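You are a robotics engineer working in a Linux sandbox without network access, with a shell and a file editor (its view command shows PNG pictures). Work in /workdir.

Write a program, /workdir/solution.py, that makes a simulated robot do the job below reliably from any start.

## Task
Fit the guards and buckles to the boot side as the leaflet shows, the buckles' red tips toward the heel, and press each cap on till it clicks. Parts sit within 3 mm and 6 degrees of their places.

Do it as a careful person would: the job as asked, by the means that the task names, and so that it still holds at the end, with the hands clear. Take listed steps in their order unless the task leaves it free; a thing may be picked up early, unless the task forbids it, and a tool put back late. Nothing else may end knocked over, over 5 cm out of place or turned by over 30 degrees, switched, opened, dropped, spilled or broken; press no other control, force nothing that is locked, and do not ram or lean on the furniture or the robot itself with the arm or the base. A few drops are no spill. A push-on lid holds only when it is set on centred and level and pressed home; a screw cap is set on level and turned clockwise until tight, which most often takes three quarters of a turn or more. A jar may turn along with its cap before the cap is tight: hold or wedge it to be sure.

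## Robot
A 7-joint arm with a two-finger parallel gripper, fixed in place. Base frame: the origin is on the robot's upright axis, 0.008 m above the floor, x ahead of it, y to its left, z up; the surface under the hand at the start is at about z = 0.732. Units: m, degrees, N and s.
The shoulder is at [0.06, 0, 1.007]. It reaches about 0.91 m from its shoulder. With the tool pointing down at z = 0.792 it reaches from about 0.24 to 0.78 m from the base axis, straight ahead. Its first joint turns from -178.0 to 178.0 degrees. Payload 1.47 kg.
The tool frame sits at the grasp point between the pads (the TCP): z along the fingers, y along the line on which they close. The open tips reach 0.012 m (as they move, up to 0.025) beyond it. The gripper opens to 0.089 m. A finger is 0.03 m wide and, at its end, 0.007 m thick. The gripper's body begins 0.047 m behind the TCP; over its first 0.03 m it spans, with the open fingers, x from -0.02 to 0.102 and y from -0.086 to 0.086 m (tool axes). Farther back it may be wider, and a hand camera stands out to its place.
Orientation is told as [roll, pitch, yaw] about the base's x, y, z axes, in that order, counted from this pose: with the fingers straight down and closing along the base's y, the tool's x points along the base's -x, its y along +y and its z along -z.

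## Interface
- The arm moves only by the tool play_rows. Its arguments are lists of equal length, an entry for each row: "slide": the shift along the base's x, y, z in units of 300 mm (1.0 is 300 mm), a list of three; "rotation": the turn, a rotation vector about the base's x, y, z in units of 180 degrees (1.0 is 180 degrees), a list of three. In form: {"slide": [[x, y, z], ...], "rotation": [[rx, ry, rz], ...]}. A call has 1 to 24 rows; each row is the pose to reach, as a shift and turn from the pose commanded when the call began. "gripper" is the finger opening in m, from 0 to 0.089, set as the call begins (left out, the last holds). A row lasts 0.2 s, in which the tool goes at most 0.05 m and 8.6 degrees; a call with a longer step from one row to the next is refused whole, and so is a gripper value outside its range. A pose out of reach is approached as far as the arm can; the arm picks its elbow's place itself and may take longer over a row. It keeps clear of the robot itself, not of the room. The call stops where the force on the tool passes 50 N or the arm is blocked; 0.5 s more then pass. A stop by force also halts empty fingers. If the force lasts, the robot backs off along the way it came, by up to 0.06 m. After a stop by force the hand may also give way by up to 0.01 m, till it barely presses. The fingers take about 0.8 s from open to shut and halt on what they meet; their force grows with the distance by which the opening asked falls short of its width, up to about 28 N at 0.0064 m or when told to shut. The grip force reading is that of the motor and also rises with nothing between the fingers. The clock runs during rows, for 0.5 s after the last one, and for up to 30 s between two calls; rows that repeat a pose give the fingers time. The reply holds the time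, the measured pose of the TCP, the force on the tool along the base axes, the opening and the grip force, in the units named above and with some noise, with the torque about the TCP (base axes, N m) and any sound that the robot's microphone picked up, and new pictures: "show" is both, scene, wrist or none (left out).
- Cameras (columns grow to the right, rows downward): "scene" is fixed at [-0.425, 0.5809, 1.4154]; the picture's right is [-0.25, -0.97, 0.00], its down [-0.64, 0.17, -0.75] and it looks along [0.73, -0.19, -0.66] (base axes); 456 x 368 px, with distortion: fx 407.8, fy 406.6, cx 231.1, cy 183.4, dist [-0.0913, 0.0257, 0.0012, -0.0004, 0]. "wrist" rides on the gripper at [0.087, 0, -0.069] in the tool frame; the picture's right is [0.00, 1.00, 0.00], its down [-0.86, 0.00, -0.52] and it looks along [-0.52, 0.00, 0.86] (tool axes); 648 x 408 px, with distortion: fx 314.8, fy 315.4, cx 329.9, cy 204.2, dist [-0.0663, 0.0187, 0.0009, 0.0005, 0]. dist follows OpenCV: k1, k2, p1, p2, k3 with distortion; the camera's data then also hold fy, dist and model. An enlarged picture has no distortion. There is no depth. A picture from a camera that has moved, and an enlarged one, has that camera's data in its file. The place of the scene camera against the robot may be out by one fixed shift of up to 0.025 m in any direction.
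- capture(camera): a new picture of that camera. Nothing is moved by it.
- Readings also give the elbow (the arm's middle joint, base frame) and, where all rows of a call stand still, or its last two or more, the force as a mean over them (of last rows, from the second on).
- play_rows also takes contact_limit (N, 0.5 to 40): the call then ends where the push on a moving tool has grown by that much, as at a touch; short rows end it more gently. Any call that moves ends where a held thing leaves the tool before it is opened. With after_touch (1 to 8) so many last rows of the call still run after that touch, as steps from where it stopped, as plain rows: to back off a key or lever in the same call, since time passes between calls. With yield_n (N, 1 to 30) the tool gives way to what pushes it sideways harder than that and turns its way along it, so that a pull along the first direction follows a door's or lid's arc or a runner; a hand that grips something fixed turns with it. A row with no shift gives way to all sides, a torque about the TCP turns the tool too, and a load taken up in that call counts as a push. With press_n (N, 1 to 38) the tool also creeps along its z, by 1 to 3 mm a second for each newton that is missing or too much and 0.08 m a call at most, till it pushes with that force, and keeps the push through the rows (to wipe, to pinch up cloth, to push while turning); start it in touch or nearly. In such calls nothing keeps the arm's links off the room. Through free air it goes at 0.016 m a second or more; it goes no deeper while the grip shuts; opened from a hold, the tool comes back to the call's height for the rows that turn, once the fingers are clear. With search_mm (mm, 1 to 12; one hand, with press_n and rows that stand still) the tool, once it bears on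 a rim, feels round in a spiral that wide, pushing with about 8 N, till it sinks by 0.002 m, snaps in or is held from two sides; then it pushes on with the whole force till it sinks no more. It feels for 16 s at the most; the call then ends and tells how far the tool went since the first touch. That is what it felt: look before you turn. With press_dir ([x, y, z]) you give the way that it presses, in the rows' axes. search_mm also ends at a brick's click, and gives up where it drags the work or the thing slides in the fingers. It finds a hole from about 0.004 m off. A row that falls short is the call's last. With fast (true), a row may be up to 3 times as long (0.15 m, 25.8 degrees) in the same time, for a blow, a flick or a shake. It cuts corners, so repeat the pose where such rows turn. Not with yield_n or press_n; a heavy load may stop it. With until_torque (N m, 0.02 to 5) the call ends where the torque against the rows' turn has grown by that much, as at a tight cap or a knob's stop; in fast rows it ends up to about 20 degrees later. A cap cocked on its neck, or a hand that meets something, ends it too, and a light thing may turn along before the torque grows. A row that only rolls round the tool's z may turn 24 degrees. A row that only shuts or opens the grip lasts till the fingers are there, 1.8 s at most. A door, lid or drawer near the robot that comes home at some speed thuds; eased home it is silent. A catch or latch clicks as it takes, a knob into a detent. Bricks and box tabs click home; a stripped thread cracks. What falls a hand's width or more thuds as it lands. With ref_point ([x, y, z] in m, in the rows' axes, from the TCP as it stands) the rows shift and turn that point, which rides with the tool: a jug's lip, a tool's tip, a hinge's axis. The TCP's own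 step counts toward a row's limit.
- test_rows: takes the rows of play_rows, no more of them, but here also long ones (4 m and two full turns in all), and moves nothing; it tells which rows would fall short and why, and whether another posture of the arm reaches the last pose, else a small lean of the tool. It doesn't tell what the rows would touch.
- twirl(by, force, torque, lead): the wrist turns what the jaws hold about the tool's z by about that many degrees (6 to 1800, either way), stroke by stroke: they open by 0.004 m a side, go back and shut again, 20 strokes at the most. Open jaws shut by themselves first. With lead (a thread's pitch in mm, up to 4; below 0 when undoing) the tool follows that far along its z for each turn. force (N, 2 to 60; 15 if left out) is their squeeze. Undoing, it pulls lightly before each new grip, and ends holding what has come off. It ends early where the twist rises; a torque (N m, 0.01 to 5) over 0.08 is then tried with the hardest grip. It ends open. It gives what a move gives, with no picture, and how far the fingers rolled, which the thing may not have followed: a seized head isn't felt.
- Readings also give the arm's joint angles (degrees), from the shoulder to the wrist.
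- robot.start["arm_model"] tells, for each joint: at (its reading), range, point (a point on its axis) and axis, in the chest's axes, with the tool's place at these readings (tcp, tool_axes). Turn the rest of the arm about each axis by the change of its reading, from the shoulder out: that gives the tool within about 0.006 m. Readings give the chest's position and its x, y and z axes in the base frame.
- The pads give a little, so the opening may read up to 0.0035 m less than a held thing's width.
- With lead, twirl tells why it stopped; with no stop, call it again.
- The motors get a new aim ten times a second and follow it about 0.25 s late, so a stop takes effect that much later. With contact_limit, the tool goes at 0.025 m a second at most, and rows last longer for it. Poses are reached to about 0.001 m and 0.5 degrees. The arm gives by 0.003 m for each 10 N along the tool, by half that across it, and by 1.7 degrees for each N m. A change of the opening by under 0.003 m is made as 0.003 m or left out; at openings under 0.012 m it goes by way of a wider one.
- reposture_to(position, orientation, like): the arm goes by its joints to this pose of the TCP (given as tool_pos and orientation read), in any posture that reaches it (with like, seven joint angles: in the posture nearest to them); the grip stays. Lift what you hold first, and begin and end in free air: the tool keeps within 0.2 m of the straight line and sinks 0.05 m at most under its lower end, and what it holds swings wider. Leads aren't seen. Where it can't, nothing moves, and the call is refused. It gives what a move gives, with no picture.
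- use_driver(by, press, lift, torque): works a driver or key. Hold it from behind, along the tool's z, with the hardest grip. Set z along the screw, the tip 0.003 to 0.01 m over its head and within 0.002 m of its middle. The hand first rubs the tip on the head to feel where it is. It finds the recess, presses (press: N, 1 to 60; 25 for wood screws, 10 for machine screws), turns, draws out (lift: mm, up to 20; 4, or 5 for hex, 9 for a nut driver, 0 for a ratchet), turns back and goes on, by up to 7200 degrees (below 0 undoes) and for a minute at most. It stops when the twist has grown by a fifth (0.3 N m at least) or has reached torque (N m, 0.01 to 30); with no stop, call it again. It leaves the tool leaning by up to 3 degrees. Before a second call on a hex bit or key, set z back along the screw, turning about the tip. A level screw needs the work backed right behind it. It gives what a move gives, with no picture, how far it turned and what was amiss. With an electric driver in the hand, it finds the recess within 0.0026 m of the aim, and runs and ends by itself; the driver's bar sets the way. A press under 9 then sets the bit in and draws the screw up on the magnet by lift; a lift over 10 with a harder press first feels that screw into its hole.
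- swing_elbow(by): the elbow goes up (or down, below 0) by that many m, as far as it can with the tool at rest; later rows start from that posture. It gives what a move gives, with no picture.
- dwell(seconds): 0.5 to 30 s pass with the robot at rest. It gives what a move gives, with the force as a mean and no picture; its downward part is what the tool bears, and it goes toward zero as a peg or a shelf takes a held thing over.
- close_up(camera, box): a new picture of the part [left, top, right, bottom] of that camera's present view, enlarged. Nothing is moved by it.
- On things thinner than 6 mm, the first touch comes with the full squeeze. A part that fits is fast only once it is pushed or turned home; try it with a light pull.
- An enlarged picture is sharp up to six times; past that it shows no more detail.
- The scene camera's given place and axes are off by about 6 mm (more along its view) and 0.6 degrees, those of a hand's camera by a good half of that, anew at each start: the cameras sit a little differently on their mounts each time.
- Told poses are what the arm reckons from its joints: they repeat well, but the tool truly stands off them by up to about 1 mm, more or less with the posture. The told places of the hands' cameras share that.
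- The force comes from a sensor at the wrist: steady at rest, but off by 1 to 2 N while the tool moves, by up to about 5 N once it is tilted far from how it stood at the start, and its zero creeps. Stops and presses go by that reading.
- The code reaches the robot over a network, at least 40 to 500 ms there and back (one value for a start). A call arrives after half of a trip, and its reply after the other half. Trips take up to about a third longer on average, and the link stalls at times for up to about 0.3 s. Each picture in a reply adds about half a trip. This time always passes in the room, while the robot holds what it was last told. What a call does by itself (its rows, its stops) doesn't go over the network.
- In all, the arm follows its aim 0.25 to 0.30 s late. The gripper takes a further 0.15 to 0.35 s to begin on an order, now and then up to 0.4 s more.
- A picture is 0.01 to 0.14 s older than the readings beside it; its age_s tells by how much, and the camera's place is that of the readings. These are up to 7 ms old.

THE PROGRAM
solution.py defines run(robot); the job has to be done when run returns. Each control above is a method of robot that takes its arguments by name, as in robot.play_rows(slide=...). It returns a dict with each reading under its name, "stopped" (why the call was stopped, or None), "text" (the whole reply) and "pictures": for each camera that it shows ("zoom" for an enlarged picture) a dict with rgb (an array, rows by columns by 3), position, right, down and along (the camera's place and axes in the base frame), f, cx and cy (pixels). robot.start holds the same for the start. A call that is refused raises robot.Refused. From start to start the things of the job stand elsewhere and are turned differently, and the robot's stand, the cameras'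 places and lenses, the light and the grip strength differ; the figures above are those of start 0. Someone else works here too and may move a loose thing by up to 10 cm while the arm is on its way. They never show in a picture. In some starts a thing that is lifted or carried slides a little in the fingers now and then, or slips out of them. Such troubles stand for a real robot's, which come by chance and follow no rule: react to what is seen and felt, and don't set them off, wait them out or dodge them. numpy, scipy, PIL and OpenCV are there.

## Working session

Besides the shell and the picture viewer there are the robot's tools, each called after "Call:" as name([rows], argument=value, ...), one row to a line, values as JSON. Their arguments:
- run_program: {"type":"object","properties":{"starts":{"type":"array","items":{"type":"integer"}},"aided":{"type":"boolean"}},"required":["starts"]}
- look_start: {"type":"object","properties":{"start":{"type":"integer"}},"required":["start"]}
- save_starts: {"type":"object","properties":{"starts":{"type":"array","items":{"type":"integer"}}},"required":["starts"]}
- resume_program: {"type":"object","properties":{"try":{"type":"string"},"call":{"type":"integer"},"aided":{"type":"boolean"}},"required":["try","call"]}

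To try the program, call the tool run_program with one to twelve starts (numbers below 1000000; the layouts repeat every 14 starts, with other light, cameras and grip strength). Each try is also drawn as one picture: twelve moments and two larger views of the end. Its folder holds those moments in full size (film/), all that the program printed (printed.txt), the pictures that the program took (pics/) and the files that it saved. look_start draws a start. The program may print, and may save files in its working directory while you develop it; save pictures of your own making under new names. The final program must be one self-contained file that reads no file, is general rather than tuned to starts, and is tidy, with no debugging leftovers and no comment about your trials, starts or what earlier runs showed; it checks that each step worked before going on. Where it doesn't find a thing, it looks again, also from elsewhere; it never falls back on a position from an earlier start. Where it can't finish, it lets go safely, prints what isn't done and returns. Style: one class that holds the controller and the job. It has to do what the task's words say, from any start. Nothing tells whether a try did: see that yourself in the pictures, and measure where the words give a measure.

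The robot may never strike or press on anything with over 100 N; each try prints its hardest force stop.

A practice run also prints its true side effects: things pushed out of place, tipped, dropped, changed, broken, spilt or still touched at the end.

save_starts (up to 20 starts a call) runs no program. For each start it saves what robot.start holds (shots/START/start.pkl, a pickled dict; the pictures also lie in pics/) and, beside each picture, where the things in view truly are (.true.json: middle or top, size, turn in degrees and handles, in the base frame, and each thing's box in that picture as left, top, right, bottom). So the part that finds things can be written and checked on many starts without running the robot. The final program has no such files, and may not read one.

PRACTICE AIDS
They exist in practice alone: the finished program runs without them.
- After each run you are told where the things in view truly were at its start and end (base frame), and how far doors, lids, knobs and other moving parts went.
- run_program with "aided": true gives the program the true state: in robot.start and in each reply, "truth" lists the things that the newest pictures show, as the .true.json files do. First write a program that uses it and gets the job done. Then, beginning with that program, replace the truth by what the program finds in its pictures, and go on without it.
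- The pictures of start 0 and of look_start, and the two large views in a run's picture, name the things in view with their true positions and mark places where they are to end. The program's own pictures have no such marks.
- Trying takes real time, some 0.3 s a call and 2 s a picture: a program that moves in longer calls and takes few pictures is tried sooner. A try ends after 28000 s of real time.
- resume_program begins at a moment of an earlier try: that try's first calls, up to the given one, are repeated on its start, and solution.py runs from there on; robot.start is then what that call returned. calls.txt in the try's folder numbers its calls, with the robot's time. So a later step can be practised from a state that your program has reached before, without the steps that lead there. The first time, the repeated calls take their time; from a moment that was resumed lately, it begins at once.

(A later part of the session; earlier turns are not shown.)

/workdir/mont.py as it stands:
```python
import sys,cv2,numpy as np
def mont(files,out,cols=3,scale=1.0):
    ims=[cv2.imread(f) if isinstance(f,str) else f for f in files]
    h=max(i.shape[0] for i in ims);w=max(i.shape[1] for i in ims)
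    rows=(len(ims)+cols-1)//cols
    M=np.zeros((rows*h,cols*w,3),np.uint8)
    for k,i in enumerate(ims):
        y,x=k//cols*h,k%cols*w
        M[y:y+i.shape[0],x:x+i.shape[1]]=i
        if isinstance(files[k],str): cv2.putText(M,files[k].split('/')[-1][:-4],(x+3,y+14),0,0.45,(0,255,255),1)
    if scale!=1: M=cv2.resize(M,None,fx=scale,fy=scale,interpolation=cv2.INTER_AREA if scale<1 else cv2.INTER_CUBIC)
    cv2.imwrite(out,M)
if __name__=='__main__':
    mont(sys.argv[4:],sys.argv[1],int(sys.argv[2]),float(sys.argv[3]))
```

Call:
run_program(starts=[14,15,16,17,20,21,27])

```text
start 14: the program ran to its end; ended at 44 s after 41 calls; force stops 0; side effects: none; picture: runs/014_start14/film.png
truly, at the start (base frame, m): blue heel guard middle [0.04, 0.52, 0.749], turned -53.0 degrees; white toe slider middle [0.246, 0.7, 0.749], turned 112.0 degrees; lever buckle middle [0.118, 0.567, 0.749], turned -120.0 degrees; lever buckle middle [0.042, 0.699, 0.749], turned -154.0 degrees; lever buckle middle [0.186, 0.644, 0.749], turned -31.0 degrees; yellow ankle pad middle [0.664, 0.393, 0.746], turned -121.0 degrees; grey ankle disc middle [0.547, 0.366, 0.747], turned -57.0 degrees; brass rivet cap middle [0.454, 0.215, 0.751], turned -58.0 degrees; brass rivet cap middle [0.477, 0.179, 0.751], turned -58.0 degrees; brass rivet cap middle [0.501, 0.143, 0.751], turned -58.0 degrees; brass rivet cap middle [0.524, 0.106, 0.751], turned -58.0 degrees; brass rivet cap middle [0.491, 0.238, 0.751], turned -58.0 degrees; brass rivet cap middle [0.514, 0.202, 0.751], turned -58.0 degrees; brass rivet cap middle [0.537, 0.166, 0.751], turned -58.0 degrees; brass rivet cap middle [0.56, 0.129, 0.751], turned -58.0 degrees; brass rivet cap middle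 [0.527, 0.261, 0.751], turned -58.0 degrees
truly, at the end (base frame, m): blue heel guard middle [0.04, 0.52, 0.749], turned -53.0 degrees; white toe slider middle [0.246, 0.7, 0.749], turned 112.0 degrees; lever buckle middle [0.118, 0.567, 0.749], turned -120.0 degrees; lever buckle middle [0.042, 0.699, 0.749], turned -154.0 degrees; lever buckle middle [0.186, 0.644, 0.749], turned -31.0 degrees; yellow ankle pad middle [0.664, 0.393, 0.746], turned -121.0 degrees; grey ankle disc middle [0.547, 0.366, 0.747], turned -57.0 degrees; brass rivet cap middle [0.454, 0.215, 0.751], turned -58.0 degrees; brass rivet cap middle [0.477, 0.179, 0.751], turned -58.0 degrees; brass rivet cap middle [0.501, 0.143, 0.751], turned -58.0 degrees; brass rivet cap middle [0.524, 0.106, 0.751], turned -58.0 degrees; brass rivet cap middle [0.491, 0.238, 0.751], turned -58.0 degrees; brass rivet cap middle [0.514, 0.202, 0.751], turned -58.0 degrees; brass rivet cap middle [0.537, 0.166, 0.751], turned -58.0 degrees; brass rivet cap middle [0.56, 0.129, 0.751], turned -58.0 degrees; brass rivet cap middle [0.527, 0.261, 0.751], turned -58.0 degrees

start 15: the program ran to its end; ended at 47 s after 40 calls; force stops 0; side effects: none; picture: runs/014_start15/film.png
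truly, at the start (base frame, m): blue heel guard middle [0.116, 0.475, 0.739], turned -88.0 degrees; white toe slider middle [0.244, 0.716, 0.739], turned 166.0 degrees; lever buckle middle [0.302, 0.624, 0.74], turned 122.0 degrees; lever buckle middle [0.414, 0.494, 0.74], turned -151.0 degrees; lever buckle middle [0.22, 0.568, 0.74], turned -154.0 degrees; yellow ankle pad middle [0.676, 0.17, 0.736], turned 94.0 degrees; grey ankle disc middle [0.811, 0.159, 0.737], turned -76.0 degrees; brass rivet cap middle [0.532, 0.06, 0.741], turned -55.0 degrees; brass rivet cap middle [0.556, 0.025, 0.741], turned -55.0 degrees; brass rivet cap middle [0.581, -0.01, 0.741], turned -55.0 degrees; brass rivet cap middle [0.606, -0.045, 0.741], turned -55.0 degrees; brass rivet cap middle [0.567, 0.085, 0.741], turned -55.0 degrees; brass rivet cap middle [0.592, 0.05, 0.741], turned -55.0 degrees; brass rivet cap middle [0.616, 0.015, 0.741], turned -55.0 degrees; brass rivet cap middle [0.641, -0.02, 0.741], turned -55.0 degrees; brass rivet cap middle [0.602, 0.11, 0.741], turned -55.0 degrees
truly, at the end (base frame, m): blue heel guard middle [0.116, 0.475, 0.739], turned -88.0 degrees; white toe slider middle [0.244, 0.716, 0.739], turned 166.0 degrees; lever buckle middle [0.302, 0.624, 0.74], turned 122.0 degrees; lever buckle middle [0.414, 0.494, 0.74], turned -151.0 degrees; lever buckle middle [0.22, 0.568, 0.74], turned -154.0 degrees; yellow ankle pad middle [0.676, 0.17, 0.736], turned 94.0 degrees; grey ankle disc middle [0.811, 0.159, 0.737], turned -76.0 degrees; brass rivet cap middle [0.532, 0.06, 0.741], turned -55.0 degrees; brass rivet cap middle [0.556, 0.025, 0.741], turned -55.0 degrees; brass rivet cap middle [0.581, -0.01, 0.741], turned -55.0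 degrees; brass rivet cap middle [0.606, -0.045, 0.741], turned -55.0 degrees; brass rivet cap middle [0.567, 0.085, 0.741], turned -55.0 degrees; brass rivet cap middle [0.592, 0.05, 0.741], turned -55.0 degrees; brass rivet cap middle [0.616, 0.015, 0.741], turned -55.0 degrees; brass rivet cap middle [0.641, -0.02, 0.741], turned -55.0 degrees; brass rivet cap middle [0.602, 0.11, 0.741], turned -55.0 degrees

start 16: the program ran to its end; ended at 42 s after 40 calls; force stops 0; side effects: none; picture: runs/014_start16/film.png
truly, at the start (base frame, m): blue heel guard middle [0.124, 0.492, 0.74], turned 142.0 degrees; white toe slider middle [-0.073, 0.657, 0.74], turned -160.0 degrees; lever buckle middle [0.165, 0.546, 0.74], turned 129.0 degrees; lever buckle middle [0.053, 0.609, 0.74], turned -24.0 degrees; lever buckle middle [0.118, 0.68, 0.74], turned 1.0 degrees; yellow ankle pad middle [0.629, 0.373, 0.737], turned -68.0 degrees; grey ankle disc middle [0.657, 0.104, 0.738], turned 13.0 degrees; brass rivet cap middle [0.416, 0.093, 0.742], turned -69.0 degrees; brass rivet cap middle [0.432, 0.053, 0.742], turned -69.0 degrees; brass rivet cap middle [0.447, 0.013, 0.742], turned -69.0 degrees; brass rivet cap middle [0.463, -0.027, 0.742], turned -69.0 degrees; brass rivet cap middle [0.456, 0.109, 0.742], turned -69.0 degrees; brass rivet cap middle [0.472, 0.069, 0.742], turned -69.0 degrees; brass rivet cap middle [0.487, 0.029, 0.742], turned -69.0 degrees; brass rivet cap middle [0.503, -0.011, 0.742], turned -69.0 degrees; brass rivet cap middle [0.496, 0.125, 0.742], turned -69.0 degrees
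truly, at the end (base frame, m): blue heel guard middle [0.124, 0.492, 0.74], turned 142.0 degrees; white toe slider middle [-0.073, 0.657, 0.74], turned -160.0 degrees; lever buckle middle [0.165, 0.546, 0.74], turned 129.0 degrees; lever buckle middle [0.053, 0.609, 0.74], turned -24.0 degrees; lever buckle middle [0.118, 0.68, 0.74], turned 1.0 degrees; yellow ankle pad middle [0.629, 0.373, 0.737], turned -68.0 degrees; grey ankle disc middle [0.657, 0.104, 0.738], turned 13.0 degrees; brass rivet cap middle [0.416, 0.093, 0.742], turned -69.0 degrees; brass rivet cap middle [0.432, 0.053, 0.742], turned -69.0 degrees; brass rivet cap middle [0.447, 0.013, 0.742], turned -69.0 degrees; brass rivet cap middle [0.463, -0.027, 0.742], turned -69.0 degrees; brass rivet cap middle [0.456, 0.109, 0.742], turned -69.0 degrees; brass rivet cap middle [0.472, 0.069, 0.742], turned -69.0 degrees; brass rivet cap middle [0.487, 0.029, 0.742], turned -69.0 degrees; brass rivet cap middle [0.503, -0.011, 0.742], turned -69.0 degrees; brass rivet cap middle [0.496, 0.125, 0.742], turned -69.0 degrees

start 17: the program ran to its end; ended at 45 s after 42 calls; force stops 0; side effects: none; picture: runs/014_start17/film.png
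truly, at the start (base frame, m): blue heel guard middle [0.473, 0.35, 0.737], turned 176.0 degrees; white toe slider middle [0.563, 0.525, 0.737], turned -48.0 degrees; lever buckle middle [0.343, 0.215, 0.737], turned 94.0 degrees; lever buckle middle [0.318, 0.412, 0.737], turned 130.0 degrees; lever buckle middle [0.438, 0.49, 0.737], turned -66.0 degrees; yellow ankle pad middle [0.725, -0.193, 0.734], turned 17.0 degrees; grey ankle disc middle [0.851, -0.26, 0.735], turned 3.0 degrees; brass rivet cap middle [0.596, -0.192, 0.739], turned -84.0 degrees; brass rivet cap middle [0.638, -0.188, 0.739], turned -84.0 degrees; brass rivet cap middle [0.643, -0.231, 0.739], turned -84.0 degrees; red ankle cap middle [0.647, -0.274, 0.739], turned -84.0 degrees
truly, at the end (base frame, m): blue heel guard middle [0.473, 0.35, 0.737], turned 176.0 degrees; white toe slider middle [0.563, 0.525, 0.737], turned -48.0 degrees; lever buckle middle [0.343, 0.215, 0.737], turned 94.0 degrees; lever buckle middle [0.318, 0.412, 0.737], turned 130.0 degrees; lever buckle middle [0.438, 0.49, 0.737], turned -66.0 degrees; yellow ankle pad middle [0.725, -0.193, 0.734], turned 17.0 degrees; grey ankle disc middle [0.851, -0.26, 0.735], turned 3.0 degrees; red ankle cap middle [0.647, -0.274, 0.739], turned -84.0 degrees

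start 20: the program ran to its end; ended at 49 s after 41 calls; force stops 0; side effects: none; picture: runs/014_start20/film.png
truly, at the start (base frame, m): blue heel guard middle [0.097, 0.533, 0.739], turned -149.0 degrees; white toe slider middle [0.246, 0.716, 0.739], turned -47.0 degrees; lever buckle middle [0.215, 0.43, 0.739], turned 85.0 degrees; lever buckle middle [0.064, 0.608, 0.739], turned -14.0 degrees; lever buckle middle [0.279, 0.568, 0.739], turned 8.0 degrees; yellow ankle pad middle [0.758, -0.013, 0.736], turned -19.0 degrees; grey ankle disc middle [0.593, 0.197, 0.737], turned -86.0 degrees; brass rivet cap middle [0.414, 0.036, 0.741], turned -47.0 degrees; brass rivet cap middle [0.443, 0.005, 0.741], turned -47.0 degrees; brass rivet cap middle [0.473, -0.026, 0.741], turned -47.0 degrees; brass rivet cap middle [0.502, -0.057, 0.741], turned -47.0 degrees; brass rivet cap middle [0.445, 0.066, 0.741], turned -47.0 degrees; brass rivet cap middle [0.475, 0.035, 0.741], turned -47.0 degrees; brass rivet cap middle [0.504, 0.003, 0.741], turned -47.0 degrees; brass rivet cap middle [0.534, -0.028, 0.741], turned -47.0 degrees; brass rivet cap middle [0.476, 0.095, 0.741], turned -47.0 degrees
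truly, at the end (base frame, m): blue heel guard middle [0.097, 0.533, 0.739], turned -149.0 degrees; white toe slider middle [0.246, 0.716, 0.739], turned -47.0 degrees; lever buckle middle [0.215, 0.43, 0.739], turned 85.0 degrees; lever buckle middle [0.064, 0.608, 0.739], turned -14.0 degrees; lever buckle middle [0.279, 0.568, 0.739], turned 8.0 degrees; yellow ankle pad middle [0.758, -0.013, 0.736], turned -19.0 degrees; grey ankle disc middle [0.593, 0.197, 0.737], turned -86.0 degrees; red ankle cap middle [0.535, 0.033, 0.741], turned -47.0 degrees

start 21: the program ran to its end; ended at 41 s after 40 calls; force stops 0; side effects: none; picture: runs/014_start21/film.png
truly, at the start (base frame, m): blue heel guard middle [0.123, 0.552, 0.748], turned 168.0 degrees; white toe slider middle [0.18, 0.442, 0.748], turned 117.0 degrees; lever buckle middle [0.289, 0.612, 0.749], turned -98.0 degrees; lever buckle middle [0.205, 0.688, 0.749], turned -59.0 degrees; lever buckle middle [0.318, 0.497, 0.749], turned -83.0 degrees; yellow ankle pad middle [0.689, 0.284, 0.745], turned -35.0 degrees; grey ankle disc middle [0.874, 0.239, 0.746], turned -79.0 degrees; brass rivet cap middle [0.55, 0.105, 0.751], turned -63.0 degrees; brass rivet cap middle [0.569, 0.067, 0.751], turned -63.0 degrees; brass rivet cap middle [0.588, 0.029, 0.751], turned -63.0 degrees; brass rivet cap middle [0.607, -0.01, 0.751], turned -63.0 degrees; brass rivet cap middle [0.588, 0.125, 0.751], turned -63.0 degrees; brass rivet cap middle [0.607, 0.086, 0.751], turned -63.0 degrees; brass rivet cap middle [0.627, 0.048, 0.751], turned -63.0 degrees; brass rivet cap middle [0.646, 0.009, 0.751], turned -63.0 degrees; brass rivet cap middle [0.627, 0.144, 0.751], turned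 -63.0 degrees
truly, at the end (base frame, m): blue heel guard middle [0.123, 0.552, 0.748], turned 168.0 degrees; white toe slider middle [0.18, 0.442, 0.748], turned 117.0 degrees; lever buckle middle [0.289, 0.612, 0.749], turned -98.0 degrees; lever buckle middle [0.205, 0.688, 0.749], turned -59.0 degrees; lever buckle middle [0.318, 0.497, 0.749], turned -83.0 degrees; yellow ankle pad middle [0.689, 0.284, 0.745], turned -35.0 degrees; grey ankle disc middle [0.874, 0.239, 0.746], turned -79.0 degrees; brass rivet cap middle [0.55, 0.105, 0.751], turned -63.0 degrees; brass rivet cap middle [0.569, 0.067, 0.751], turned -63.0 degrees; brass rivet cap middle [0.588, 0.029, 0.751], turned -63.0 degrees; brass rivet cap middle [0.607, -0.01, 0.751], turned -63.0 degrees; brass rivet cap middle [0.588, 0.125, 0.751], turned -63.0 degrees; brass rivet cap middle [0.607, 0.086, 0.751], turned -63.0 degrees; brass rivet cap middle [0.627, 0.048, 0.751], turned -63.0 degrees; brass rivet cap middle [0.646, 0.009, 0.751], turned -63.0 degrees; brass rivet cap middle [0.627, 0.144, 0.751], turned -63.0 degrees

start 27: the program ran to its end; ended at 45 s after 40 calls; force stops 0; side effects: none; picture: runs/014_start27/film.png
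truly, at the start (base frame, m): blue heel guard middle [0.391, 0.582, 0.747], turned 167.0 degrees; white toe slider middle [0.617, 0.388, 0.747], turned 7.0 degrees; lever buckle middle [0.301, 0.416, 0.748], turned -17.0 degrees; lever buckle middle [0.489, 0.449, 0.748], turned 46.0 degrees; lever buckle middle [0.585, 0.557, 0.748], turned -16.0 degrees; yellow ankle pad middle [0.604, -0.149, 0.744], turned -153.0 degrees; grey ankle disc middle [0.782, -0.184, 0.745], turned -75.0 degrees; red ankle cap middle [0.454, -0.253, 0.75], turned -111.0 degrees
truly, at the end (base frame, m): blue heel guard middle [0.391, 0.582, 0.747], turned 167.0 degrees; white toe slider middle [0.617, 0.388, 0.747], turned 7.0 degrees; lever buckle middle [0.301, 0.416, 0.748], turned -17.0 degrees; lever buckle middle [0.489, 0.449, 0.748], turned 46.0 degrees; lever buckle middle [0.585, 0.557, 0.748], turned -16.0 degrees; yellow ankle pad middle [0.604, -0.149, 0.744], turned -153.0 degrees; grey ankle disc middle [0.782, -0.184, 0.745], turned -75.0 degrees; red ankle cap middle [0.454, -0.253, 0.75], turned -111.0 degrees
```

```bash
cd /workdir; for d in runs/014*; do echo $d; grep "calibrate\|leaflet\|survey\|elbow" $d/log.txt | cut -c1-150; grep measure $d/log.txt | awk '{printf "%s ", $(NF-2)}'; echo; done; python3 - <<'E'
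import glob,re,cv2
from mont import mont
ims=[]
for d in sorted(glob.glob('runs/014*')):
    for l in open(d+'/log.txt'):
        if 'leaflet leaflet' in l:
            n=int(re.search(r'\[(\d+)\]',l)[1]); T=cv2.imread(f'{d}/tiles{n//30}.jpg'); r,c=divmod(n%30,5); ims.append(T[r*204:r*204+204,c*324:c*324+324])
mont(ims,'tmp/m.png',4,1.2)
E
```

```text
runs/014_start14
calibrate [ 0.68 -1.28  5.62 -0.01 -0.04 -0.04  0.47  1.04 -3.32 -0.23 -0.03  0.06] 0.9821428571428571
  [2] leaflet leaflet: at [ 22. 271. -16.] 0.0 d [-78.  -9.   0.] [-0. -0.  0.] share 0.00 score 0.79 n 144
survey 42.7 18 []
0.70 0.65 0.65 0.72 0.63 0.70 0.72 0.72 0.63 0.74 0.78 0.64 0.58 0.64 0.51 0.74 0.72 0.06 0.56 
runs/014_start15
calibrate [ 5.18 -3.13  4.21 -0.06 -0.04 -0.63  3.12  1.39 -1.47 -0.53 -0.16  0.68] 0.9888423988842399
  [4] leaflet leaflet: at [ 43. 262. -16.] 9.0 d [-57. -18.   0.] [0. 0. 9.] share 0.00 score 0.81 n 144
survey 44.6 18 []
0.83 0.72 0.73 0.76 0.75 0.94 0.72 0.75 0.74 0.94 0.76 0.70 0.83 0.62 0.57 0.74 0.76 0.75 
runs/014_start16
calibrate [-1.27  2.89  2.06  0.06  0.05 -0.53  1.48 -1.22 -2.38  0.15 -0.29  0.44] 0.9944827586206897
  [3] leaflet leaflet: at [-32. 283. -16.] 3.0 d [-132.    3.    0.] [0. 0. 3.] share 0.00 score 0.71 n 140
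survey 40.6 18 []
0.73 0.82 0.84 0.70 0.73 0.86 0.82 0.83 0.73 0.89 0.82 0.75 0.77 0.70 0.63 0.65 0.78 0.76 
runs/014_start17
calibrate [ 2.17  2.78  7.53 -0.04  0.02 -0.49 -0.58 -1.94 -6.47 -0.12  0.33  0.58] 0.9822161422708618
  [8] leaflet leaflet: at [145. 241. -16.] -9.0 d [ 45. -39.   0.] [-0. -0. -9.] share 0.00 score 0.78 n 144
survey 43.5 18 []
0.78 0.65 0.64 0.67 0.80 0.75 0.65 0.79 0.76 0.69 0.64 0.61 0.83 0.68 0.71 0.65 0.56 0.70 
runs/014_start20
calibrate [ 3.7   0.75  1.45  0.05 -0.05 -0.62  2.95  0.79 -0.73  0.01 -0.01  0.66] 0.9807162534435262
  [3] leaflet leaflet: at [ 43. 262. -16.] 4.5 d [-57. -18.   0.] [-0.  -0.   4.5] share 0.00 score 0.82 n 144
survey 46.0 18 []
0.78 0.83 0.76 0.84 0.68 0.78 0.75 0.73 0.78 0.68 0.76 0.65 0.62 0.82 0.78 0.61 0.76 0.03 0.79 
runs/014_start21
calibrate [ 0.66 -3.07 -1.49 -0.05 -0.04  0.14  0.2   1.94  3.19  0.07  0.12 -0.1 ] 0.9943502824858758
  [2] leaflet leaflet: at [139. 229. -16.] 1.5 d [ 39. -51.   0.] [ 0.  -0.   1.5] share 0.00 score 0.84 n 144
survey 39.9 18 []
0.73 0.70 0.68 0.79 0.75 0.79 0.70 0.67 0.64 0.93 0.70 0.65 0.77 0.84 0.75 0.61 0.74 0.64 
runs/014_start27
calibrate [ 0.23 -0.03 -5.55  0.06  0.    0.27  1.77 -3.65  4.54 -0.21 -0.15 -0.26] 1.0
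  [3] leaflet leaflet: at [ 58. 241. -16.] -9.0 d [-42. -39.   0.] [-0.  0. -9.] share 0.00 score 0.82 n 144
survey 42.9 18 []
0.77 0.76 0.79 0.78 0.85 0.71 0.77 0.78 0.72 0.87 0.86 0.74 0.83 0.75 0.63 0.75 0.71 0.82 
```

View /workdir/tmp/m.png

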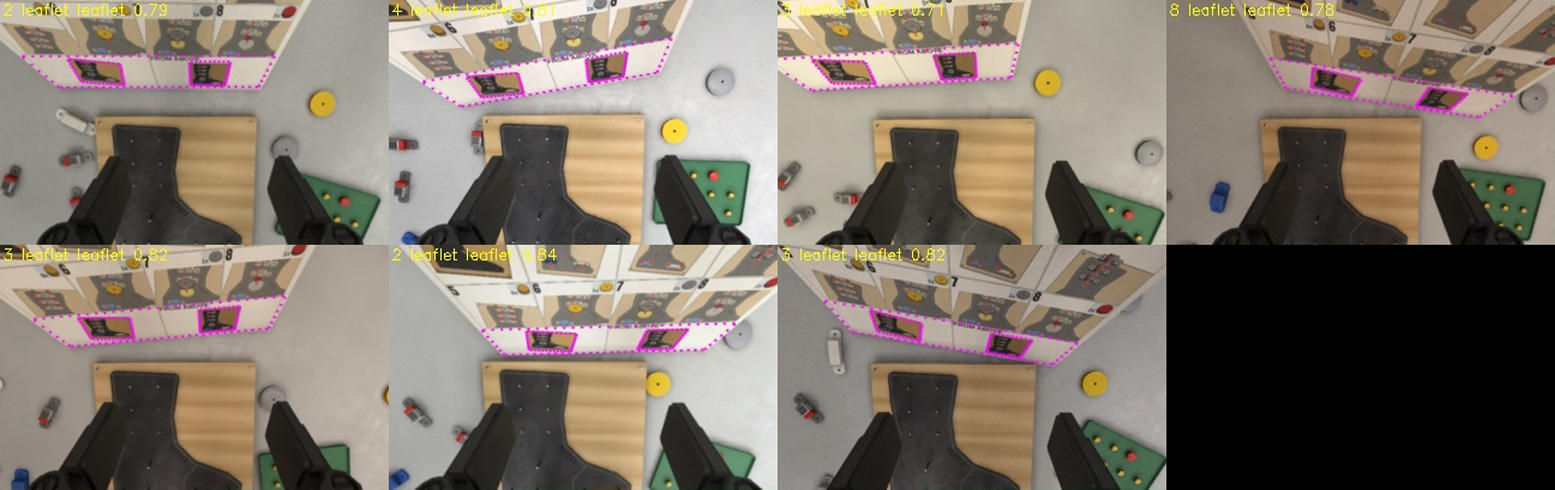

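```bash
cd /workdir && cat build.sh && wc -l p*.py && cat p4_job.py
```

```text
#!/bin/bash
cd /workdir
if [ "$1" = final ]; then cat p1_geom.py p2_models.py p3_vis.py p4_job.py | grep -v '#DEV' > solution.py
else cat p1_geom.py p2_models.py p3_vis.py p4_job.py p5_dev.py > solution.py; fi
python3 -B -c "import solution" && wc -l solution.py
  132 p1_geom.py
   93 p2_models.py
  181 p3_vis.py
  536 p4_job.py
   28 p5_dev.py
   14 pA.py
  984 total
# ---------------------------------------------------------------- the hand
# The hand's frame is the told orientation at the TCP: z up the fingers, the camera toward -x.

SHOULDER = np.array([0.06, 0.0, 1.007])
REACH = 0.638
CRUISE = 62
CAP_OFFSET = 8
LOOKOUTS = [(300, 60, 0, 12), (40, 60, 0, 20), (-190, 60, 180, 12)]
MORE_LOOKOUTS = [(-300, 60, 180, 12), (150, 40, 180, 20), (170, 20, 0, 20), (400, 60, 0, 8)]


def tip_depth(width):
    """How far the finger tips stand beyond the TCP at this opening."""
    return np.sqrt(55 ** 2 - (width / 2 - 8.9) ** 2) - 29.9


def finger_boxes(width):
    half, tip = width / 2, -tip_depth(width)
    boxes = [((-20, -42 - half, 28), (20, 42 + half, 75))]
    for side in (-1, 1):
        boxes += [((-15, side * half, tip), (15, side * (half + 7.5), tip + 13)),
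                  ((-15, side * half, tip + 13), (15, side * (half + 13), 28))]
    return boxes


def hull(width):
    """Points that fill the fingers, the camera and the gripper's body."""
    boxes = finger_boxes(width) + [((-105, -28, 47), (-20, 28, 120)), ((-55, -55, 70), (55, 55, 250))]
    return np.vstack([grid(np.linspace(*box, 6).T) for box in boxes]) * MM


def gap(points, solid):
    """The least distance (mm) from the points to a solid; below zero where they enter it."""
    frame, box = solid
    beyond = np.abs(apply(inv(frame), points) / MM - np.mean(box, 0)) - np.ptp(box, axis=0) / 2
    return (norm(np.maximum(beyond, 0), axis=-1) + np.minimum(beyond.max(-1), 0)).min()


def azimuth(frame):
    x, y, _ = frame[:3, 3] - SHOULDER
    return np.degrees(np.arctan2(y, x))


def wrist_roll(hand):
    """About where the last joint stands when the hand has this pose."""
    return wrap(azimuth(hand) - heading(hand) - 180)


def in_reach(hand):
    x, y, z = apply(inv(hand), SHOULDER)
    return np.hypot(z - 0.247, np.hypot(x, y) - 0.076) < REACH


def path(start, end, step, roll=None):
    """Poses from start to end. Given the last joint's angle, the turn keeps within its range."""
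    first, last = (np.r_[f[:3, 3], Rotation.from_matrix(f[:3, :3]).as_euler("ZYX", degrees=True)]
                   for f in (start, end))
    turn = wrap(last[3] - first[3])
    if roll is not None:
        turn += 360 * round((roll + azimuth(end) - azimuth(start) - turn - wrist_roll(end)) / 360)
    last[3] = first[3] + turn
    count = max(norm(last[:3] - first[:3]) / (step * MM), norm(last[3:] - first[3:]) / 8)
    return [pose(row[:3], *row[3:]) for row in np.linspace(first, last, int(count) + 2)[1:]]


def apart(first, second):
    """The level distance (mm) between two poses."""
    return norm(first[:2, 3] - second[:2, 3]) / MM


# ---------------------------------------------------------------- the job

class BootFitter:
    """Drives the arm and does the job. A step that doesn't work out raises RuntimeError."""

    def __init__(self, robot):
        self.robot, self.reading = robot, robot.start
        self.aim = self.hand
        self.told_mount = inv(self.hand) @ make_view(robot.start["pictures"]["wrist"]).told
        self.mount_error = np.eye(4)
        self.board = self.leaflet = self.tray = self.held = None
        self.seats = leaflet_steps()
        self.loose = []
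        self.clicked = False

    # ------------------------------------------------------------ moving

    @property
    def hand(self):
        return pose(self.reading["tool_pos"], *self.reading["orientation"][::-1])

    @property
    def width(self):
        return self.reading["width"] / MM

    def play(self, poses, **options):
        """Play one call's rows; tells whether they ran to their end."""
        rows = np.array(poses)
        turns = Rotation.from_matrix(rows[:, :3, :3] @ self.aim[:3, :3].T).as_rotvec()
        self.reading = self.robot.play_rows(slide=((rows[:, :3, 3] - self.aim[:3, 3]) / 0.3).tolist(),
                                            rotation=(turns / np.pi).tolist(), **options)
        self.clicked |= any(word in str(self.reading.get("heard")) for word in ("snap", "click"))
        miss = inv(poses[-1]) @ self.hand
        miss = np.r_[miss[:3, 3] / MM, Rotation.from_matrix(miss[:3, :3]).as_rotvec(degrees=True)]
        arrived = not self.reading["stopped"] and norm(miss) < 3
        self.aim = poses[-1] @ nudge(0.3 * miss) if arrived and "press_n" not in options else self.hand
        if self.held and self.width < self.held.width - 5:
            name, self.held = self.held.kind.name, None
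            raise RuntimeError(f"the {name} slipped out of the fingers")
        return not self.reading["stopped"]

    def follow(self, poses, **options):
        return all(self.play(poses[k:k + 21], **options) for k in range(0, len(poses), 21))

    def move(self, target, step=30, **options):
        return self.follow(path(self.aim, target, step), **options)

    def grip(self, width):
        self.play([self.aim], gripper=float(np.clip(width * MM, 0, 0.089)))

    def cruising(self, hand):
        """This pose, lifted if need be till the hand and its load pass over all that lies about."""
        return raised(hand, max(0, CRUISE + (self.board[2, 3] - hand[2, 3]) / MM))

    def rise(self):
        if self.cruising(self.aim)[2, 3] > self.aim[2, 3] + 3 * MM:
            self.move(self.cruising(self.aim), step=15)

    def travel(self, target, **options):
        """Go to a pose at or above the cruising height, backing away from the leaflet to turn."""
        self.rise()
        points = hull(max(self.width, options.get("gripper", 0) / MM))
        for _ in range(3):
            for back in (0, 50, 100, 150):
                first, second = (pose(-back * MM * self.board[:3, 1]) @ f for f in (self.aim, target))
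                way = path(first, second, 40, self.reading["joint angles"][6])
                if all(gap(apply(hand, points), s) > 0 for hand in way for s in self.leaflet_solids()):
                    break
            self.follow(path(self.aim, first, 40) + way + path(second, target, 40), **options)
            if norm(self.hand - target) < 0.03 and apart(self.hand, target) < 3:
                return
        raise RuntimeError("the arm didn't get where it was sent")

    def lift_elbow(self):
        """Turns of the hand swing the elbow aside; when it is far over, bring it back on top."""
        joints = self.reading["joint angles"]
        if abs(joints[2]) > 70:
            hand = self.board @ at(60, 20, 160, yaw=wrap(heading(self.aim) - heading(self.board)))
            self.travel(hand)
            joints = self.reading["joint angles"]  #DEV
            like = [azimuth(hand), 10, 0, 120, 0, 50, wrist_roll(hand)]
            with suppress(self.robot.Refused):
                self.reading = self.robot.reposture_to(position=hand[:3, 3].tolist(), like=like,
                                                       orientation=[0, 0, heading(hand)])
                self.aim = self.hand
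            print("   elbow", joints, self.reading["joint angles"])  #DEV

    def touch_down(self, target, force=4):
        """Lower the hand slowly to this pose, or till it meets something."""
        return self.move(target, step=1, contact_limit=force)

    # ------------------------------------------------------------ what stands where

    def floor(self, point):
        """The spot under a point, on whatever would bear a thing there."""
        x, y, _ = apply(inv(self.board), point) / MM
        level = TABLE
        if cv2.pointPolygonTest(np.float32(BOOT_CORNERS), (x, y), False) > 0:
            level = 0
        elif gap(np.array([x, y, WOOD - 1]) * MM, (np.eye(4), WOOD_BOX)) < 0:
            level = WOOD
        elif self.tray is not None and (abs(apply(inv(self.tray), point) / MM) < TRAY.size)[:2].all():
            level = TRAY_FLOOR
        return self.board @ at(x, y, level)

    def leaflet_solids(self):
        return [] if self.leaflet is None else [(self.leaflet @ LEAFLET_LEAN, LEAFLET_BOX)]

    def fitted_solids(self, without=None):
        return [(self.board @ seat.frame, seat.kind.box)
                for seat in self.seats if seat.done and seat is not without]

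    def solids(self, without=None):
        posts = [(self.board @ pose([*seat.frame[:2, 3], 0]), ((-3, -3, 0), (3, 3, seat.post)))
                 for seat in self.seats if seat.kind.snaps]
        return ([(self.board, WOOD_BOX)] + posts + self.leaflet_solids() + self.fitted_solids()
                + [(self.tray, box) for box in TRAY_RIM if self.tray is not None]
                + [(thing.frame, thing.kind.box) for thing in self.loose if thing is not without])

    # ------------------------------------------------------------ looking

    def as_view(self, picture):
        view = make_view(picture)
        view.camera, view.hand = view.told @ self.mount_error, view.told @ inv(self.told_mount)
        width = self.held.width - 2 if self.held else self.width
        self.blind(view, [(view.hand, box) for box in finger_boxes(width)])
        return view

    @staticmethod
    def blind(view, solids):
        view.blinds += [(inv(view.camera) @ frame, box) for frame, box in solids]

    def look(self):
        return self.as_view(self.robot.capture(camera="wrist")["pictures"]["wrist"])

    def zoom(self, kind, frame, margin):
        """An enlarged picture of a thing and a margin (mm) round it."""
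        whole = self.robot.start["pictures"]["wrist"]
        size = np.array(np.shape(whole["rgb"])[1::-1])
        camera = self.hand @ self.told_mount @ self.mount_error
        corners = apply(inv(camera) @ frame, grid(np.transpose(kind.box) + [-margin, margin]) * MM)
        pixels = cv2.projectPoints(corners, np.zeros(3), np.zeros(3), lens_of(whole),
                                   np.array(whole.get("dist", np.zeros(5)), float))[0][:, 0]
        half = size * np.clip((np.ptp(pixels, axis=0) / size).max(), 1 / 6, 0.9) / 2
        middle = np.clip((pixels.min(0) + pixels.max(0)) / 2, half, size - half)
        box = [int(edge) for edge in (*(middle - half), *(middle + half))]
        return self.as_view(self.robot.close_up(camera="wrist", box=box)["pictures"]["zoom"])

    def look_from(self, x, y, yaw, pitch, height=350, **options):
        """Take a picture with the camera at this place over the board, or as near as it gets."""
        hand = self.board @ at(x, y, height, yaw=yaw, pitch=pitch) @ pose(-self.told_mount[:3, 3])
        while not in_reach(hand):
            hand[:2, 3] += 0.01 * unit(SHOULDER[:2] - hand[:2, 3])
        self.travel(hand, **options)
        return self.look()

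    def measure(self, kind, frame, spans, turns, spread, solids=()):
        """The true pose of a thing that should be about here, from an enlarged picture, or None."""
        view = self.zoom(kind, frame @ turns[0], max(spans) / 2 + 2)
        self.blind(view, solids)
        found, merit = locate(view, kind, inv(view.camera) @ frame, turns, spans, spread)
        trace(self, "measure", view, kind, found, frame @ turns[0], 0, merit)  #DEV
        return view.camera @ found if merit > 0.27 else None

    def measure_lying(self, kind, frame, span):
        turns = [pose(yaw=yaw) for yaw in ((0, -4, 4) if kind.period else [0])]
        return self.measure(kind, frame, (span, span, 0), turns, (2, 2, 0.3, 0.5, 0.5, 2))

    def measure_held(self):
        """Bring the pose of the held thing in the hand up to date."""
        kind, spot = self.held.kind, pose(self.held.frame[:3, 3])
        turns = [pose(pitch=pitch) @ inv(spot) @ self.held.frame for pitch in sorted(range(-24, 25, 6), key=abs)]
        found = self.measure(kind, self.hand @ spot, (8, 1, 6), turns, (2, 2, 2, 2, 2, 1 if kind.period else 0.01))
        if found is None:
            raise RuntimeError(f"the {self.held.kind.name} isn't seen in the fingers")
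        self.held.frame = inv(self.hand) @ found

    def find_boot(self):
        """Look down from high up, to one side and the other, till the boot's outline shows."""
        self.move(raised(self.aim, max(0, 1100 - self.aim[2, 3] / MM)), gripper=0.089)
        for bearing in azimuth(self.aim) + np.array([0, -25, 25, -50, 50, -80, 80]):
            hand = pose([*SHOULDER[:2], 1.12], bearing) @ at(480, yaw=180, pitch=12)
            self.follow(path(self.aim, hand, 40, self.reading["joint angles"][6]) + [hand])
            view = self.look()
            spots = on_level(view.camera, blobs(view, BOOT, 0.47), 0.76)
            for spot in spots[abs(norm((spots - SHOULDER)[:, :2], axis=1) - 0.5) < 0.25][:6]:
                seed = inv(view.camera) @ pose(spot)
                found, score = sweep(view, BOOT, seed, all_turns(BOOT, 5), (110, 110, 0), 6)
                found, share = refine(view, BOOT, found, (10, 10, 20, 0.3, 0.3, 3), (12, 8, 4, 2))
                trace(self, "boot", view, BOOT, found, view.camera @ seed, share, score)  #DEV
                if share > 0.85 and len(visible_edges(view, BOOT, found)[0]) > 0.3 * len(BOOT.edges):
                    self.board = upright(view.camera @ found)
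                    return
        raise RuntimeError("the boot side wasn't found")

    def calibrate(self):
        """Fit the board's pose and the error of the camera's mount to views from several sides."""
        views = [self.look_from(*place, height=210) for place in
                 ((0, 70, 180, 30), (210, 60, 180, -5), (50, 170, -90, 0), (-90, 30, 0, -5), (120, 70, 0, 30))]
        change, share = fit(views, BOOT,
                            lambda x, view: inv(view.told @ nudge(x[6:])) @ self.board @ nudge(x[:6]),
                            (10, 10, 15, 0.03, 0.03, 2, 4, 4, 6, 0.4, 0.4, 0.4), (16, 12, 8, 5, 3, 2, 1.5))
        print("calibrate", change.round(2), share)  #DEV
        if share < 0.7:
            raise RuntimeError("the views of the boot side don't agree")
        self.board, self.mount_error = self.board @ nudge(change[:6]), nudge(change[6:])

    def board_from_here(self):
        """The board's pose as the camera sees it now, which takes out the arm's own error here."""
        view = self.look()
        self.blind(view, self.fitted_solids() + [(view.hand @ self.held.frame, self.held.kind.box)])
        found, share = refine(view, BOOT, inv(view.camera) @ self.board,
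                              (1, 1, 0.1, 0.02, 0.02, 0.3), (3, 1.5, 1))
        trace(self, "board", view, BOOT, found, self.board, share, 0)  #DEV
        return view.camera @ found if share > 0.6 else self.board

    def find_leaflet(self):
        """Find the leaflet that stands behind the board, so as to keep clear of it."""
        turns = [pose(yaw=yaw) for yaw in np.arange(-24, 25, 1.5)]
        for x in (100, -50, 250):
            view = self.look_from(x, 250, -90, 24, height=380)
            behind = inv(view.camera) @ self.board @ at(x, 280, TABLE + 2)
            found, score = sweep(view, LEAFLET, behind, turns, (150, 75, 0), 3)
            trace(self, "leaflet", view, LEAFLET, found, view.camera @ behind, 0, score)  #DEV
            if score > 0.5:
                self.leaflet = view.camera @ found
                return

    def sightings(self, view, kind, known):
        """Rough poses of the things of a kind in a whole picture, but for those inside known solids."""
        rays = blobs(view, kind, 0.4)
        level = self.board[2, 3] + TABLE * MM
        spots = on_level(view.camera, rays, level + kind.size[2] * MM)
        x, y, _ = apply(inv(self.board), spots).T / MM
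        near = (abs(x - 50) < 600) & (abs(y - 90) < 310) & in_sight(view, apply(inv(view.camera), spots))
        for ray, spot in list(zip(rays[near], spots[near]))[:6 if kind.period else 30]:
            level = self.floor(spot)[2, 3]
            seed = self.floor(on_level(view.camera, ray, level + 0.8 * kind.size[2] * MM))
            if any(gap(raised(seed, 5)[:3, 3], solid) < 1 for solid in known):
                continue
            cell = max(1.2, kind.size[0] / 25)
            span = 0.6 * kind.size[0] if kind.period else 6
            found, score = sweep(view, kind, inv(view.camera) @ seed, all_turns(kind, 5), (span, span, 0), cell)
            trace(self, "sight", view, kind, found, seed, 0, score)  #DEV
            if score > 0.35:
                yield view.camera @ refine(view, kind, found, (2, 2, 0.1, 0.1, 0.1, 3), (2 * cell, cell))[0]

    def lacking(self, kind):
        wanted = sum(seat.kind is kind and not seat.done for seat in self.seats)
        return wanted > sum(thing.kind is kind for thing in self.loose)

    def survey(self):
        """Find the tray and all that is still to be fitted, from more places if need be."""
        self.loose, self.tray = [], None
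        kinds = (GUARD, PAD, CAP, RED_CAP, BUCKLE, SLIDER, DISC)
        for lookout in LOOKOUTS + MORE_LOOKOUTS:
            view = self.look_from(*lookout, gripper=0.089 if lookout in LOOKOUTS else 0.0)
            self.blind(view, self.leaflet_solids())
            if self.tray is None:
                self.tray = next(self.sightings(view, TRAY, []), None)
            for kind in filter(self.lacking, kinds):
                known = self.fitted_solids() + [(thing.frame, thing.kind.box) for thing in self.loose]
                for rough in self.sightings(view, kind, known):
                    frame = self.measure_lying(kind, rough, 3)
                    if frame is not None and all(apart(frame, t.frame) > 8 for t in self.loose):
                        self.loose.append(SimpleNamespace(kind=kind, frame=frame))
                    if not self.lacking(kind):
                        break
            if not any(map(self.lacking, kinds)):
                break
        print("survey", self.reading["time_s"], len(self.loose), [k.name for k in kinds if self.lacking(k)])  #DEV


    # ------------------------------------------------------------ taking

    def grasps(self, kind, frame):
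        """Ways to take a thing that lies here, with a cost; only ready ones let it be fitted at once."""
        for turn, pitch, play in product(range(0, 360, 90 if kind.period else 15), range(-25, 51, 5), (14, 7)):
            lengthwise = bool(kind.period and turn % 180)
            width = kind.grips[lengthwise]
            over = 13 * np.clip(pitch / 25, -1, 1) if pitch else CAP_OFFSET * (kind is CAP)
            tips = (4 if kind.period else 1.4) + (15 - abs(over)) * abs(np.sin(np.radians(pitch)))
            hand = upright(frame) @ at(z=tips, yaw=turn, pitch=pitch) @ at(-over, 0, tip_depth(width - 2))
            ready = not (lengthwise or pitch)
            roll = abs(wrist_roll(hand))
            cost = (30 * (not ready) + 0.5 * abs(pitch) + 14 - play + max(0, roll - 125)
                    + abs(wrist_roll(hand) - wrist_roll(self.aim)) / 90)
            if roll < 160 and in_reach(hand):
                yield SimpleNamespace(hand=hand, width=width, opening=width + play, ready=ready, cost=cost)

    def best_grasp(self, thing):
        best = None
        solids = self.solids(without=thing)
        for grasp in sorted(self.grasps(thing.kind, thing.frame), key=lambda g: g.cost):
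            if best and grasp.cost > best.cost:
                break
            points = apply(grasp.hand, hull(grasp.opening))
            gaps = np.array([gap(points, solid) for solid in solids])
            grasp.cost += 3 * (np.maximum(5 - gaps, 0) ** 2).sum()
            if gaps.min() > 0.5 and (not best or grasp.cost < best.cost):
                best = grasp
        if not best:
            raise RuntimeError(f"the fingers can't get at the {thing.kind.name}")
        return best

    def pick(self, thing):
        """Take a loose thing after a last look at it; tells whether the grip is one to fit it with."""
        kind = thing.kind
        self.lift_elbow()
        grasp = self.best_grasp(thing)
        print("pick", kind.name, self.reading["time_s"], Rotation.from_matrix((inv(self.board) @ grasp.hand)[:3, :3]).as_euler("ZYX", degrees=True), grasp.opening, grasp.ready, round(grasp.cost, 1))  #DEV
        self.travel(self.cruising(grasp.hand), gripper=grasp.opening * MM)
        frame = self.measure_lying(kind, thing.frame, 8)
        if frame is None:
            raise RuntimeError(f"the {kind.name} isn't where it was")
        hand = upright(frame) @ inv(upright(thing.frame)) @ grasp.hand
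        self.move(raised(hand, 26))
        self.move(hand, step=5, contact_limit=6)
        print("   down", (inv(hand) @ self.hand)[:3, 3] / MM, self.reading["joint angles"], str(self.reading["stopped"])[:40])  #DEV
        if norm((self.hand - hand)[:3, 3]) > 2.5 * MM:
            raise RuntimeError(f"the fingers didn't get down to the {kind.name}")
        self.grip(grasp.width - 9)
        print("   width", self.width, self.reading["force"])  #DEV
        if not -4.5 < self.width - grasp.width < 2:
            self.grip(grasp.opening)
            raise RuntimeError(f"the fingers missed the {kind.name}")
        self.loose = [other for other in self.loose if other is not thing]
        self.held = SimpleNamespace(kind=kind, width=grasp.width, frame=inv(self.hand) @ frame)
        if not kind.period:
            self.held.frame = inv(self.hand) @ pose(frame[:3, 3], heading(self.hand))
        self.held.frame[1, 3] = 0
        self.rise()
        return grasp.ready

    def let_go(self, play=8):
        width, self.held = self.held.width, None
        self.grip(width + play)

    def put_down(self):
        """Set the held thing level on a free spot of the bare wood, where it is easy to take."""
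        held = self.held
        spots = [self.board @ at(x, y, WOOD) for x, y in ((140, 90), (160, 30), (140, 150))]
        spot = max(spots, key=lambda s: min([90] + [apart(s, t.frame) for t in self.loose]))
        spot = min((spot @ pose(yaw=yaw) for yaw in (0, 180)),
                   key=lambda s: abs(wrist_roll(s @ inv(held.frame))))
        self.travel(self.cruising(spot @ inv(held.frame)))
        try:
            self.measure_held()
        finally:
            hand = spot @ inv(held.frame)
            self.move(raised(hand, 10), step=5, contact_limit=6)
            self.touch_down(raised(hand, -2))
            self.let_go(14)
            self.rise()
        self.loose.append(SimpleNamespace(kind=held.kind, frame=spot))
        return self.loose[-1]

    # ------------------------------------------------------------ fitting

    def held_well(self):
        """Whether the held thing stands straight, and a cap far enough forward to clear its part."""
        frame = self.held.frame
        return lean(frame) < 6 and (self.held.kind is not CAP or frame[0, 3] > 4.8 * MM)

    def carry_to(self, seat):
        """Bring the held thing over its seat; gives its pose there, as the camera sees the board."""
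        if seat.kind is CAP:
            yaws = [0 if seat.frame[0, 3] < seat.base.frame[0, 3] else 180]
        else:
            yaws = [0] if seat.kind.period == 360 else [0, 180]
        place = min((seat.frame @ pose(yaw=yaw) for yaw in yaws), key=lambda p: abs(
            wrist_roll(self.board @ p @ inv(self.held.frame)) - wrist_roll(self.aim)))
        self.travel(self.cruising(raised(self.board @ place @ inv(self.held.frame), 25)))
        self.measure_held()
        return self.board_from_here() @ place

    def set_on(self, seat, place):
        """Lower the held thing onto its posts, feeling for them if it lands on top."""
        rest = 1.3 if seat.kind.snaps else 0
        post = seat.post - seat.frame[2, 3] / MM

        def height():
            return (inv(place) @ self.hand @ self.held.frame)[2, 3] / MM - rest

        hand = place @ inv(self.held.frame)
        self.move(raised(hand, post + 4))
        self.touch_down(raised(hand, rest - 0.5))
        print("   in", (inv(place) @ self.hand @ self.held.frame)[:3, 3] / MM, self.reading["force"], self.reading["joint angles"], str(self.reading["stopped"])[:40])  #DEV
        if height() > 1.5:
            self.play([self.aim] * 3, press_n=4, search_mm=4, press_dir=[0, 0, -1])
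            print("   search", (inv(place) @ self.hand @ self.held.frame)[:3, 3] / MM, self.reading["force"], self.reading["text"].split("chest axes")[-1].split("\n")[1:])  #DEV
        self.measure_held()
        print("   seated", (inv(place) @ self.hand @ self.held.frame)[:3, 3] / MM)  #DEV
        return height() < 2 and apart(self.hand @ self.held.frame, place) < 2

    def press_home(self, place):
        """Press on a cap's top with the shut fingers, harder if it doesn't click."""
        top = place @ at(-CAP_OFFSET, 0, CAP.size[2] + tip_depth(0))
        self.move(raised(self.aim, (top[2, 3] - self.aim[2, 3]) / MM + 6))
        self.grip(0)
        for force in (22, 38):
            self.move(raised(top, 4))
            self.touch_down(raised(top, -2 - 0.35 * force), force)
            print("   press", (inv(top) @ self.hand)[:3, 3] / MM, self.reading["force"], str(self.reading["stopped"])[:40], self.reading.get("heard"))  #DEV
            if self.clicked:
                break
        self.move(raised(top, 4))
        self.move(self.cruising(raised(top, 25)), gripper=0.027)

    def is_seated(self, seat):
        """Whether a picture shows the thing down on its seat."""
        place = self.board @ seat.frame
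        above = [solid for solid in self.fitted_solids(seat) if solid[0][2, 3] > place[2, 3] + MM]
        frame = self.measure(seat.kind, place, (2.5, 2.5, 0), [np.eye(4)], (1, 1, 0.3, 0.5, 0.5, 1), above)
        return frame is not None and norm((frame - place)[:3, 3]) < 2.5 * MM

    def fill(self, seat):
        """Fetch what belongs on a seat, and fit it."""
        kind = seat.kind
        things = [thing for thing in self.loose if thing.kind is kind]
        if not things:
            raise RuntimeError(f"no {kind.name} was found")
        ready = self.pick(min(things, key=lambda thing: apart(thing.frame, self.board)))
        self.clicked = False
        for _ in range(3):
            place = self.carry_to(seat) if ready else None
            if not (ready and self.held_well()):
                ready = self.pick(self.put_down())
            elif self.set_on(seat, place):
                break
        else:
            raise RuntimeError(f"the {kind.name} wouldn't go onto its post")
        self.let_go()
        if kind.snaps:
            self.press_home(place)
        self.rise()
        seat.done = self.is_seated(seat)
        if not seat.done:
            raise RuntimeError(f"the {kind.name} isn't on its seat")

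    def work(self):
        self.find_boot()
        self.calibrate()
        self.find_leaflet()
        self.survey()
        for seat in self.seats:
            for _ in range(3):
                try:
                    self.fill(seat)
                    break
                except RuntimeError as trouble:
                    print(f"{trouble}; looking again")
                    if self.held:
                        self.put_down()
                    self.survey()
            else:
                return


def run(robot):
    job = BootFitter(robot)
    try:
        job.work()
    finally:
        save_tiles()
        print([s.done for s in job.seats])
```

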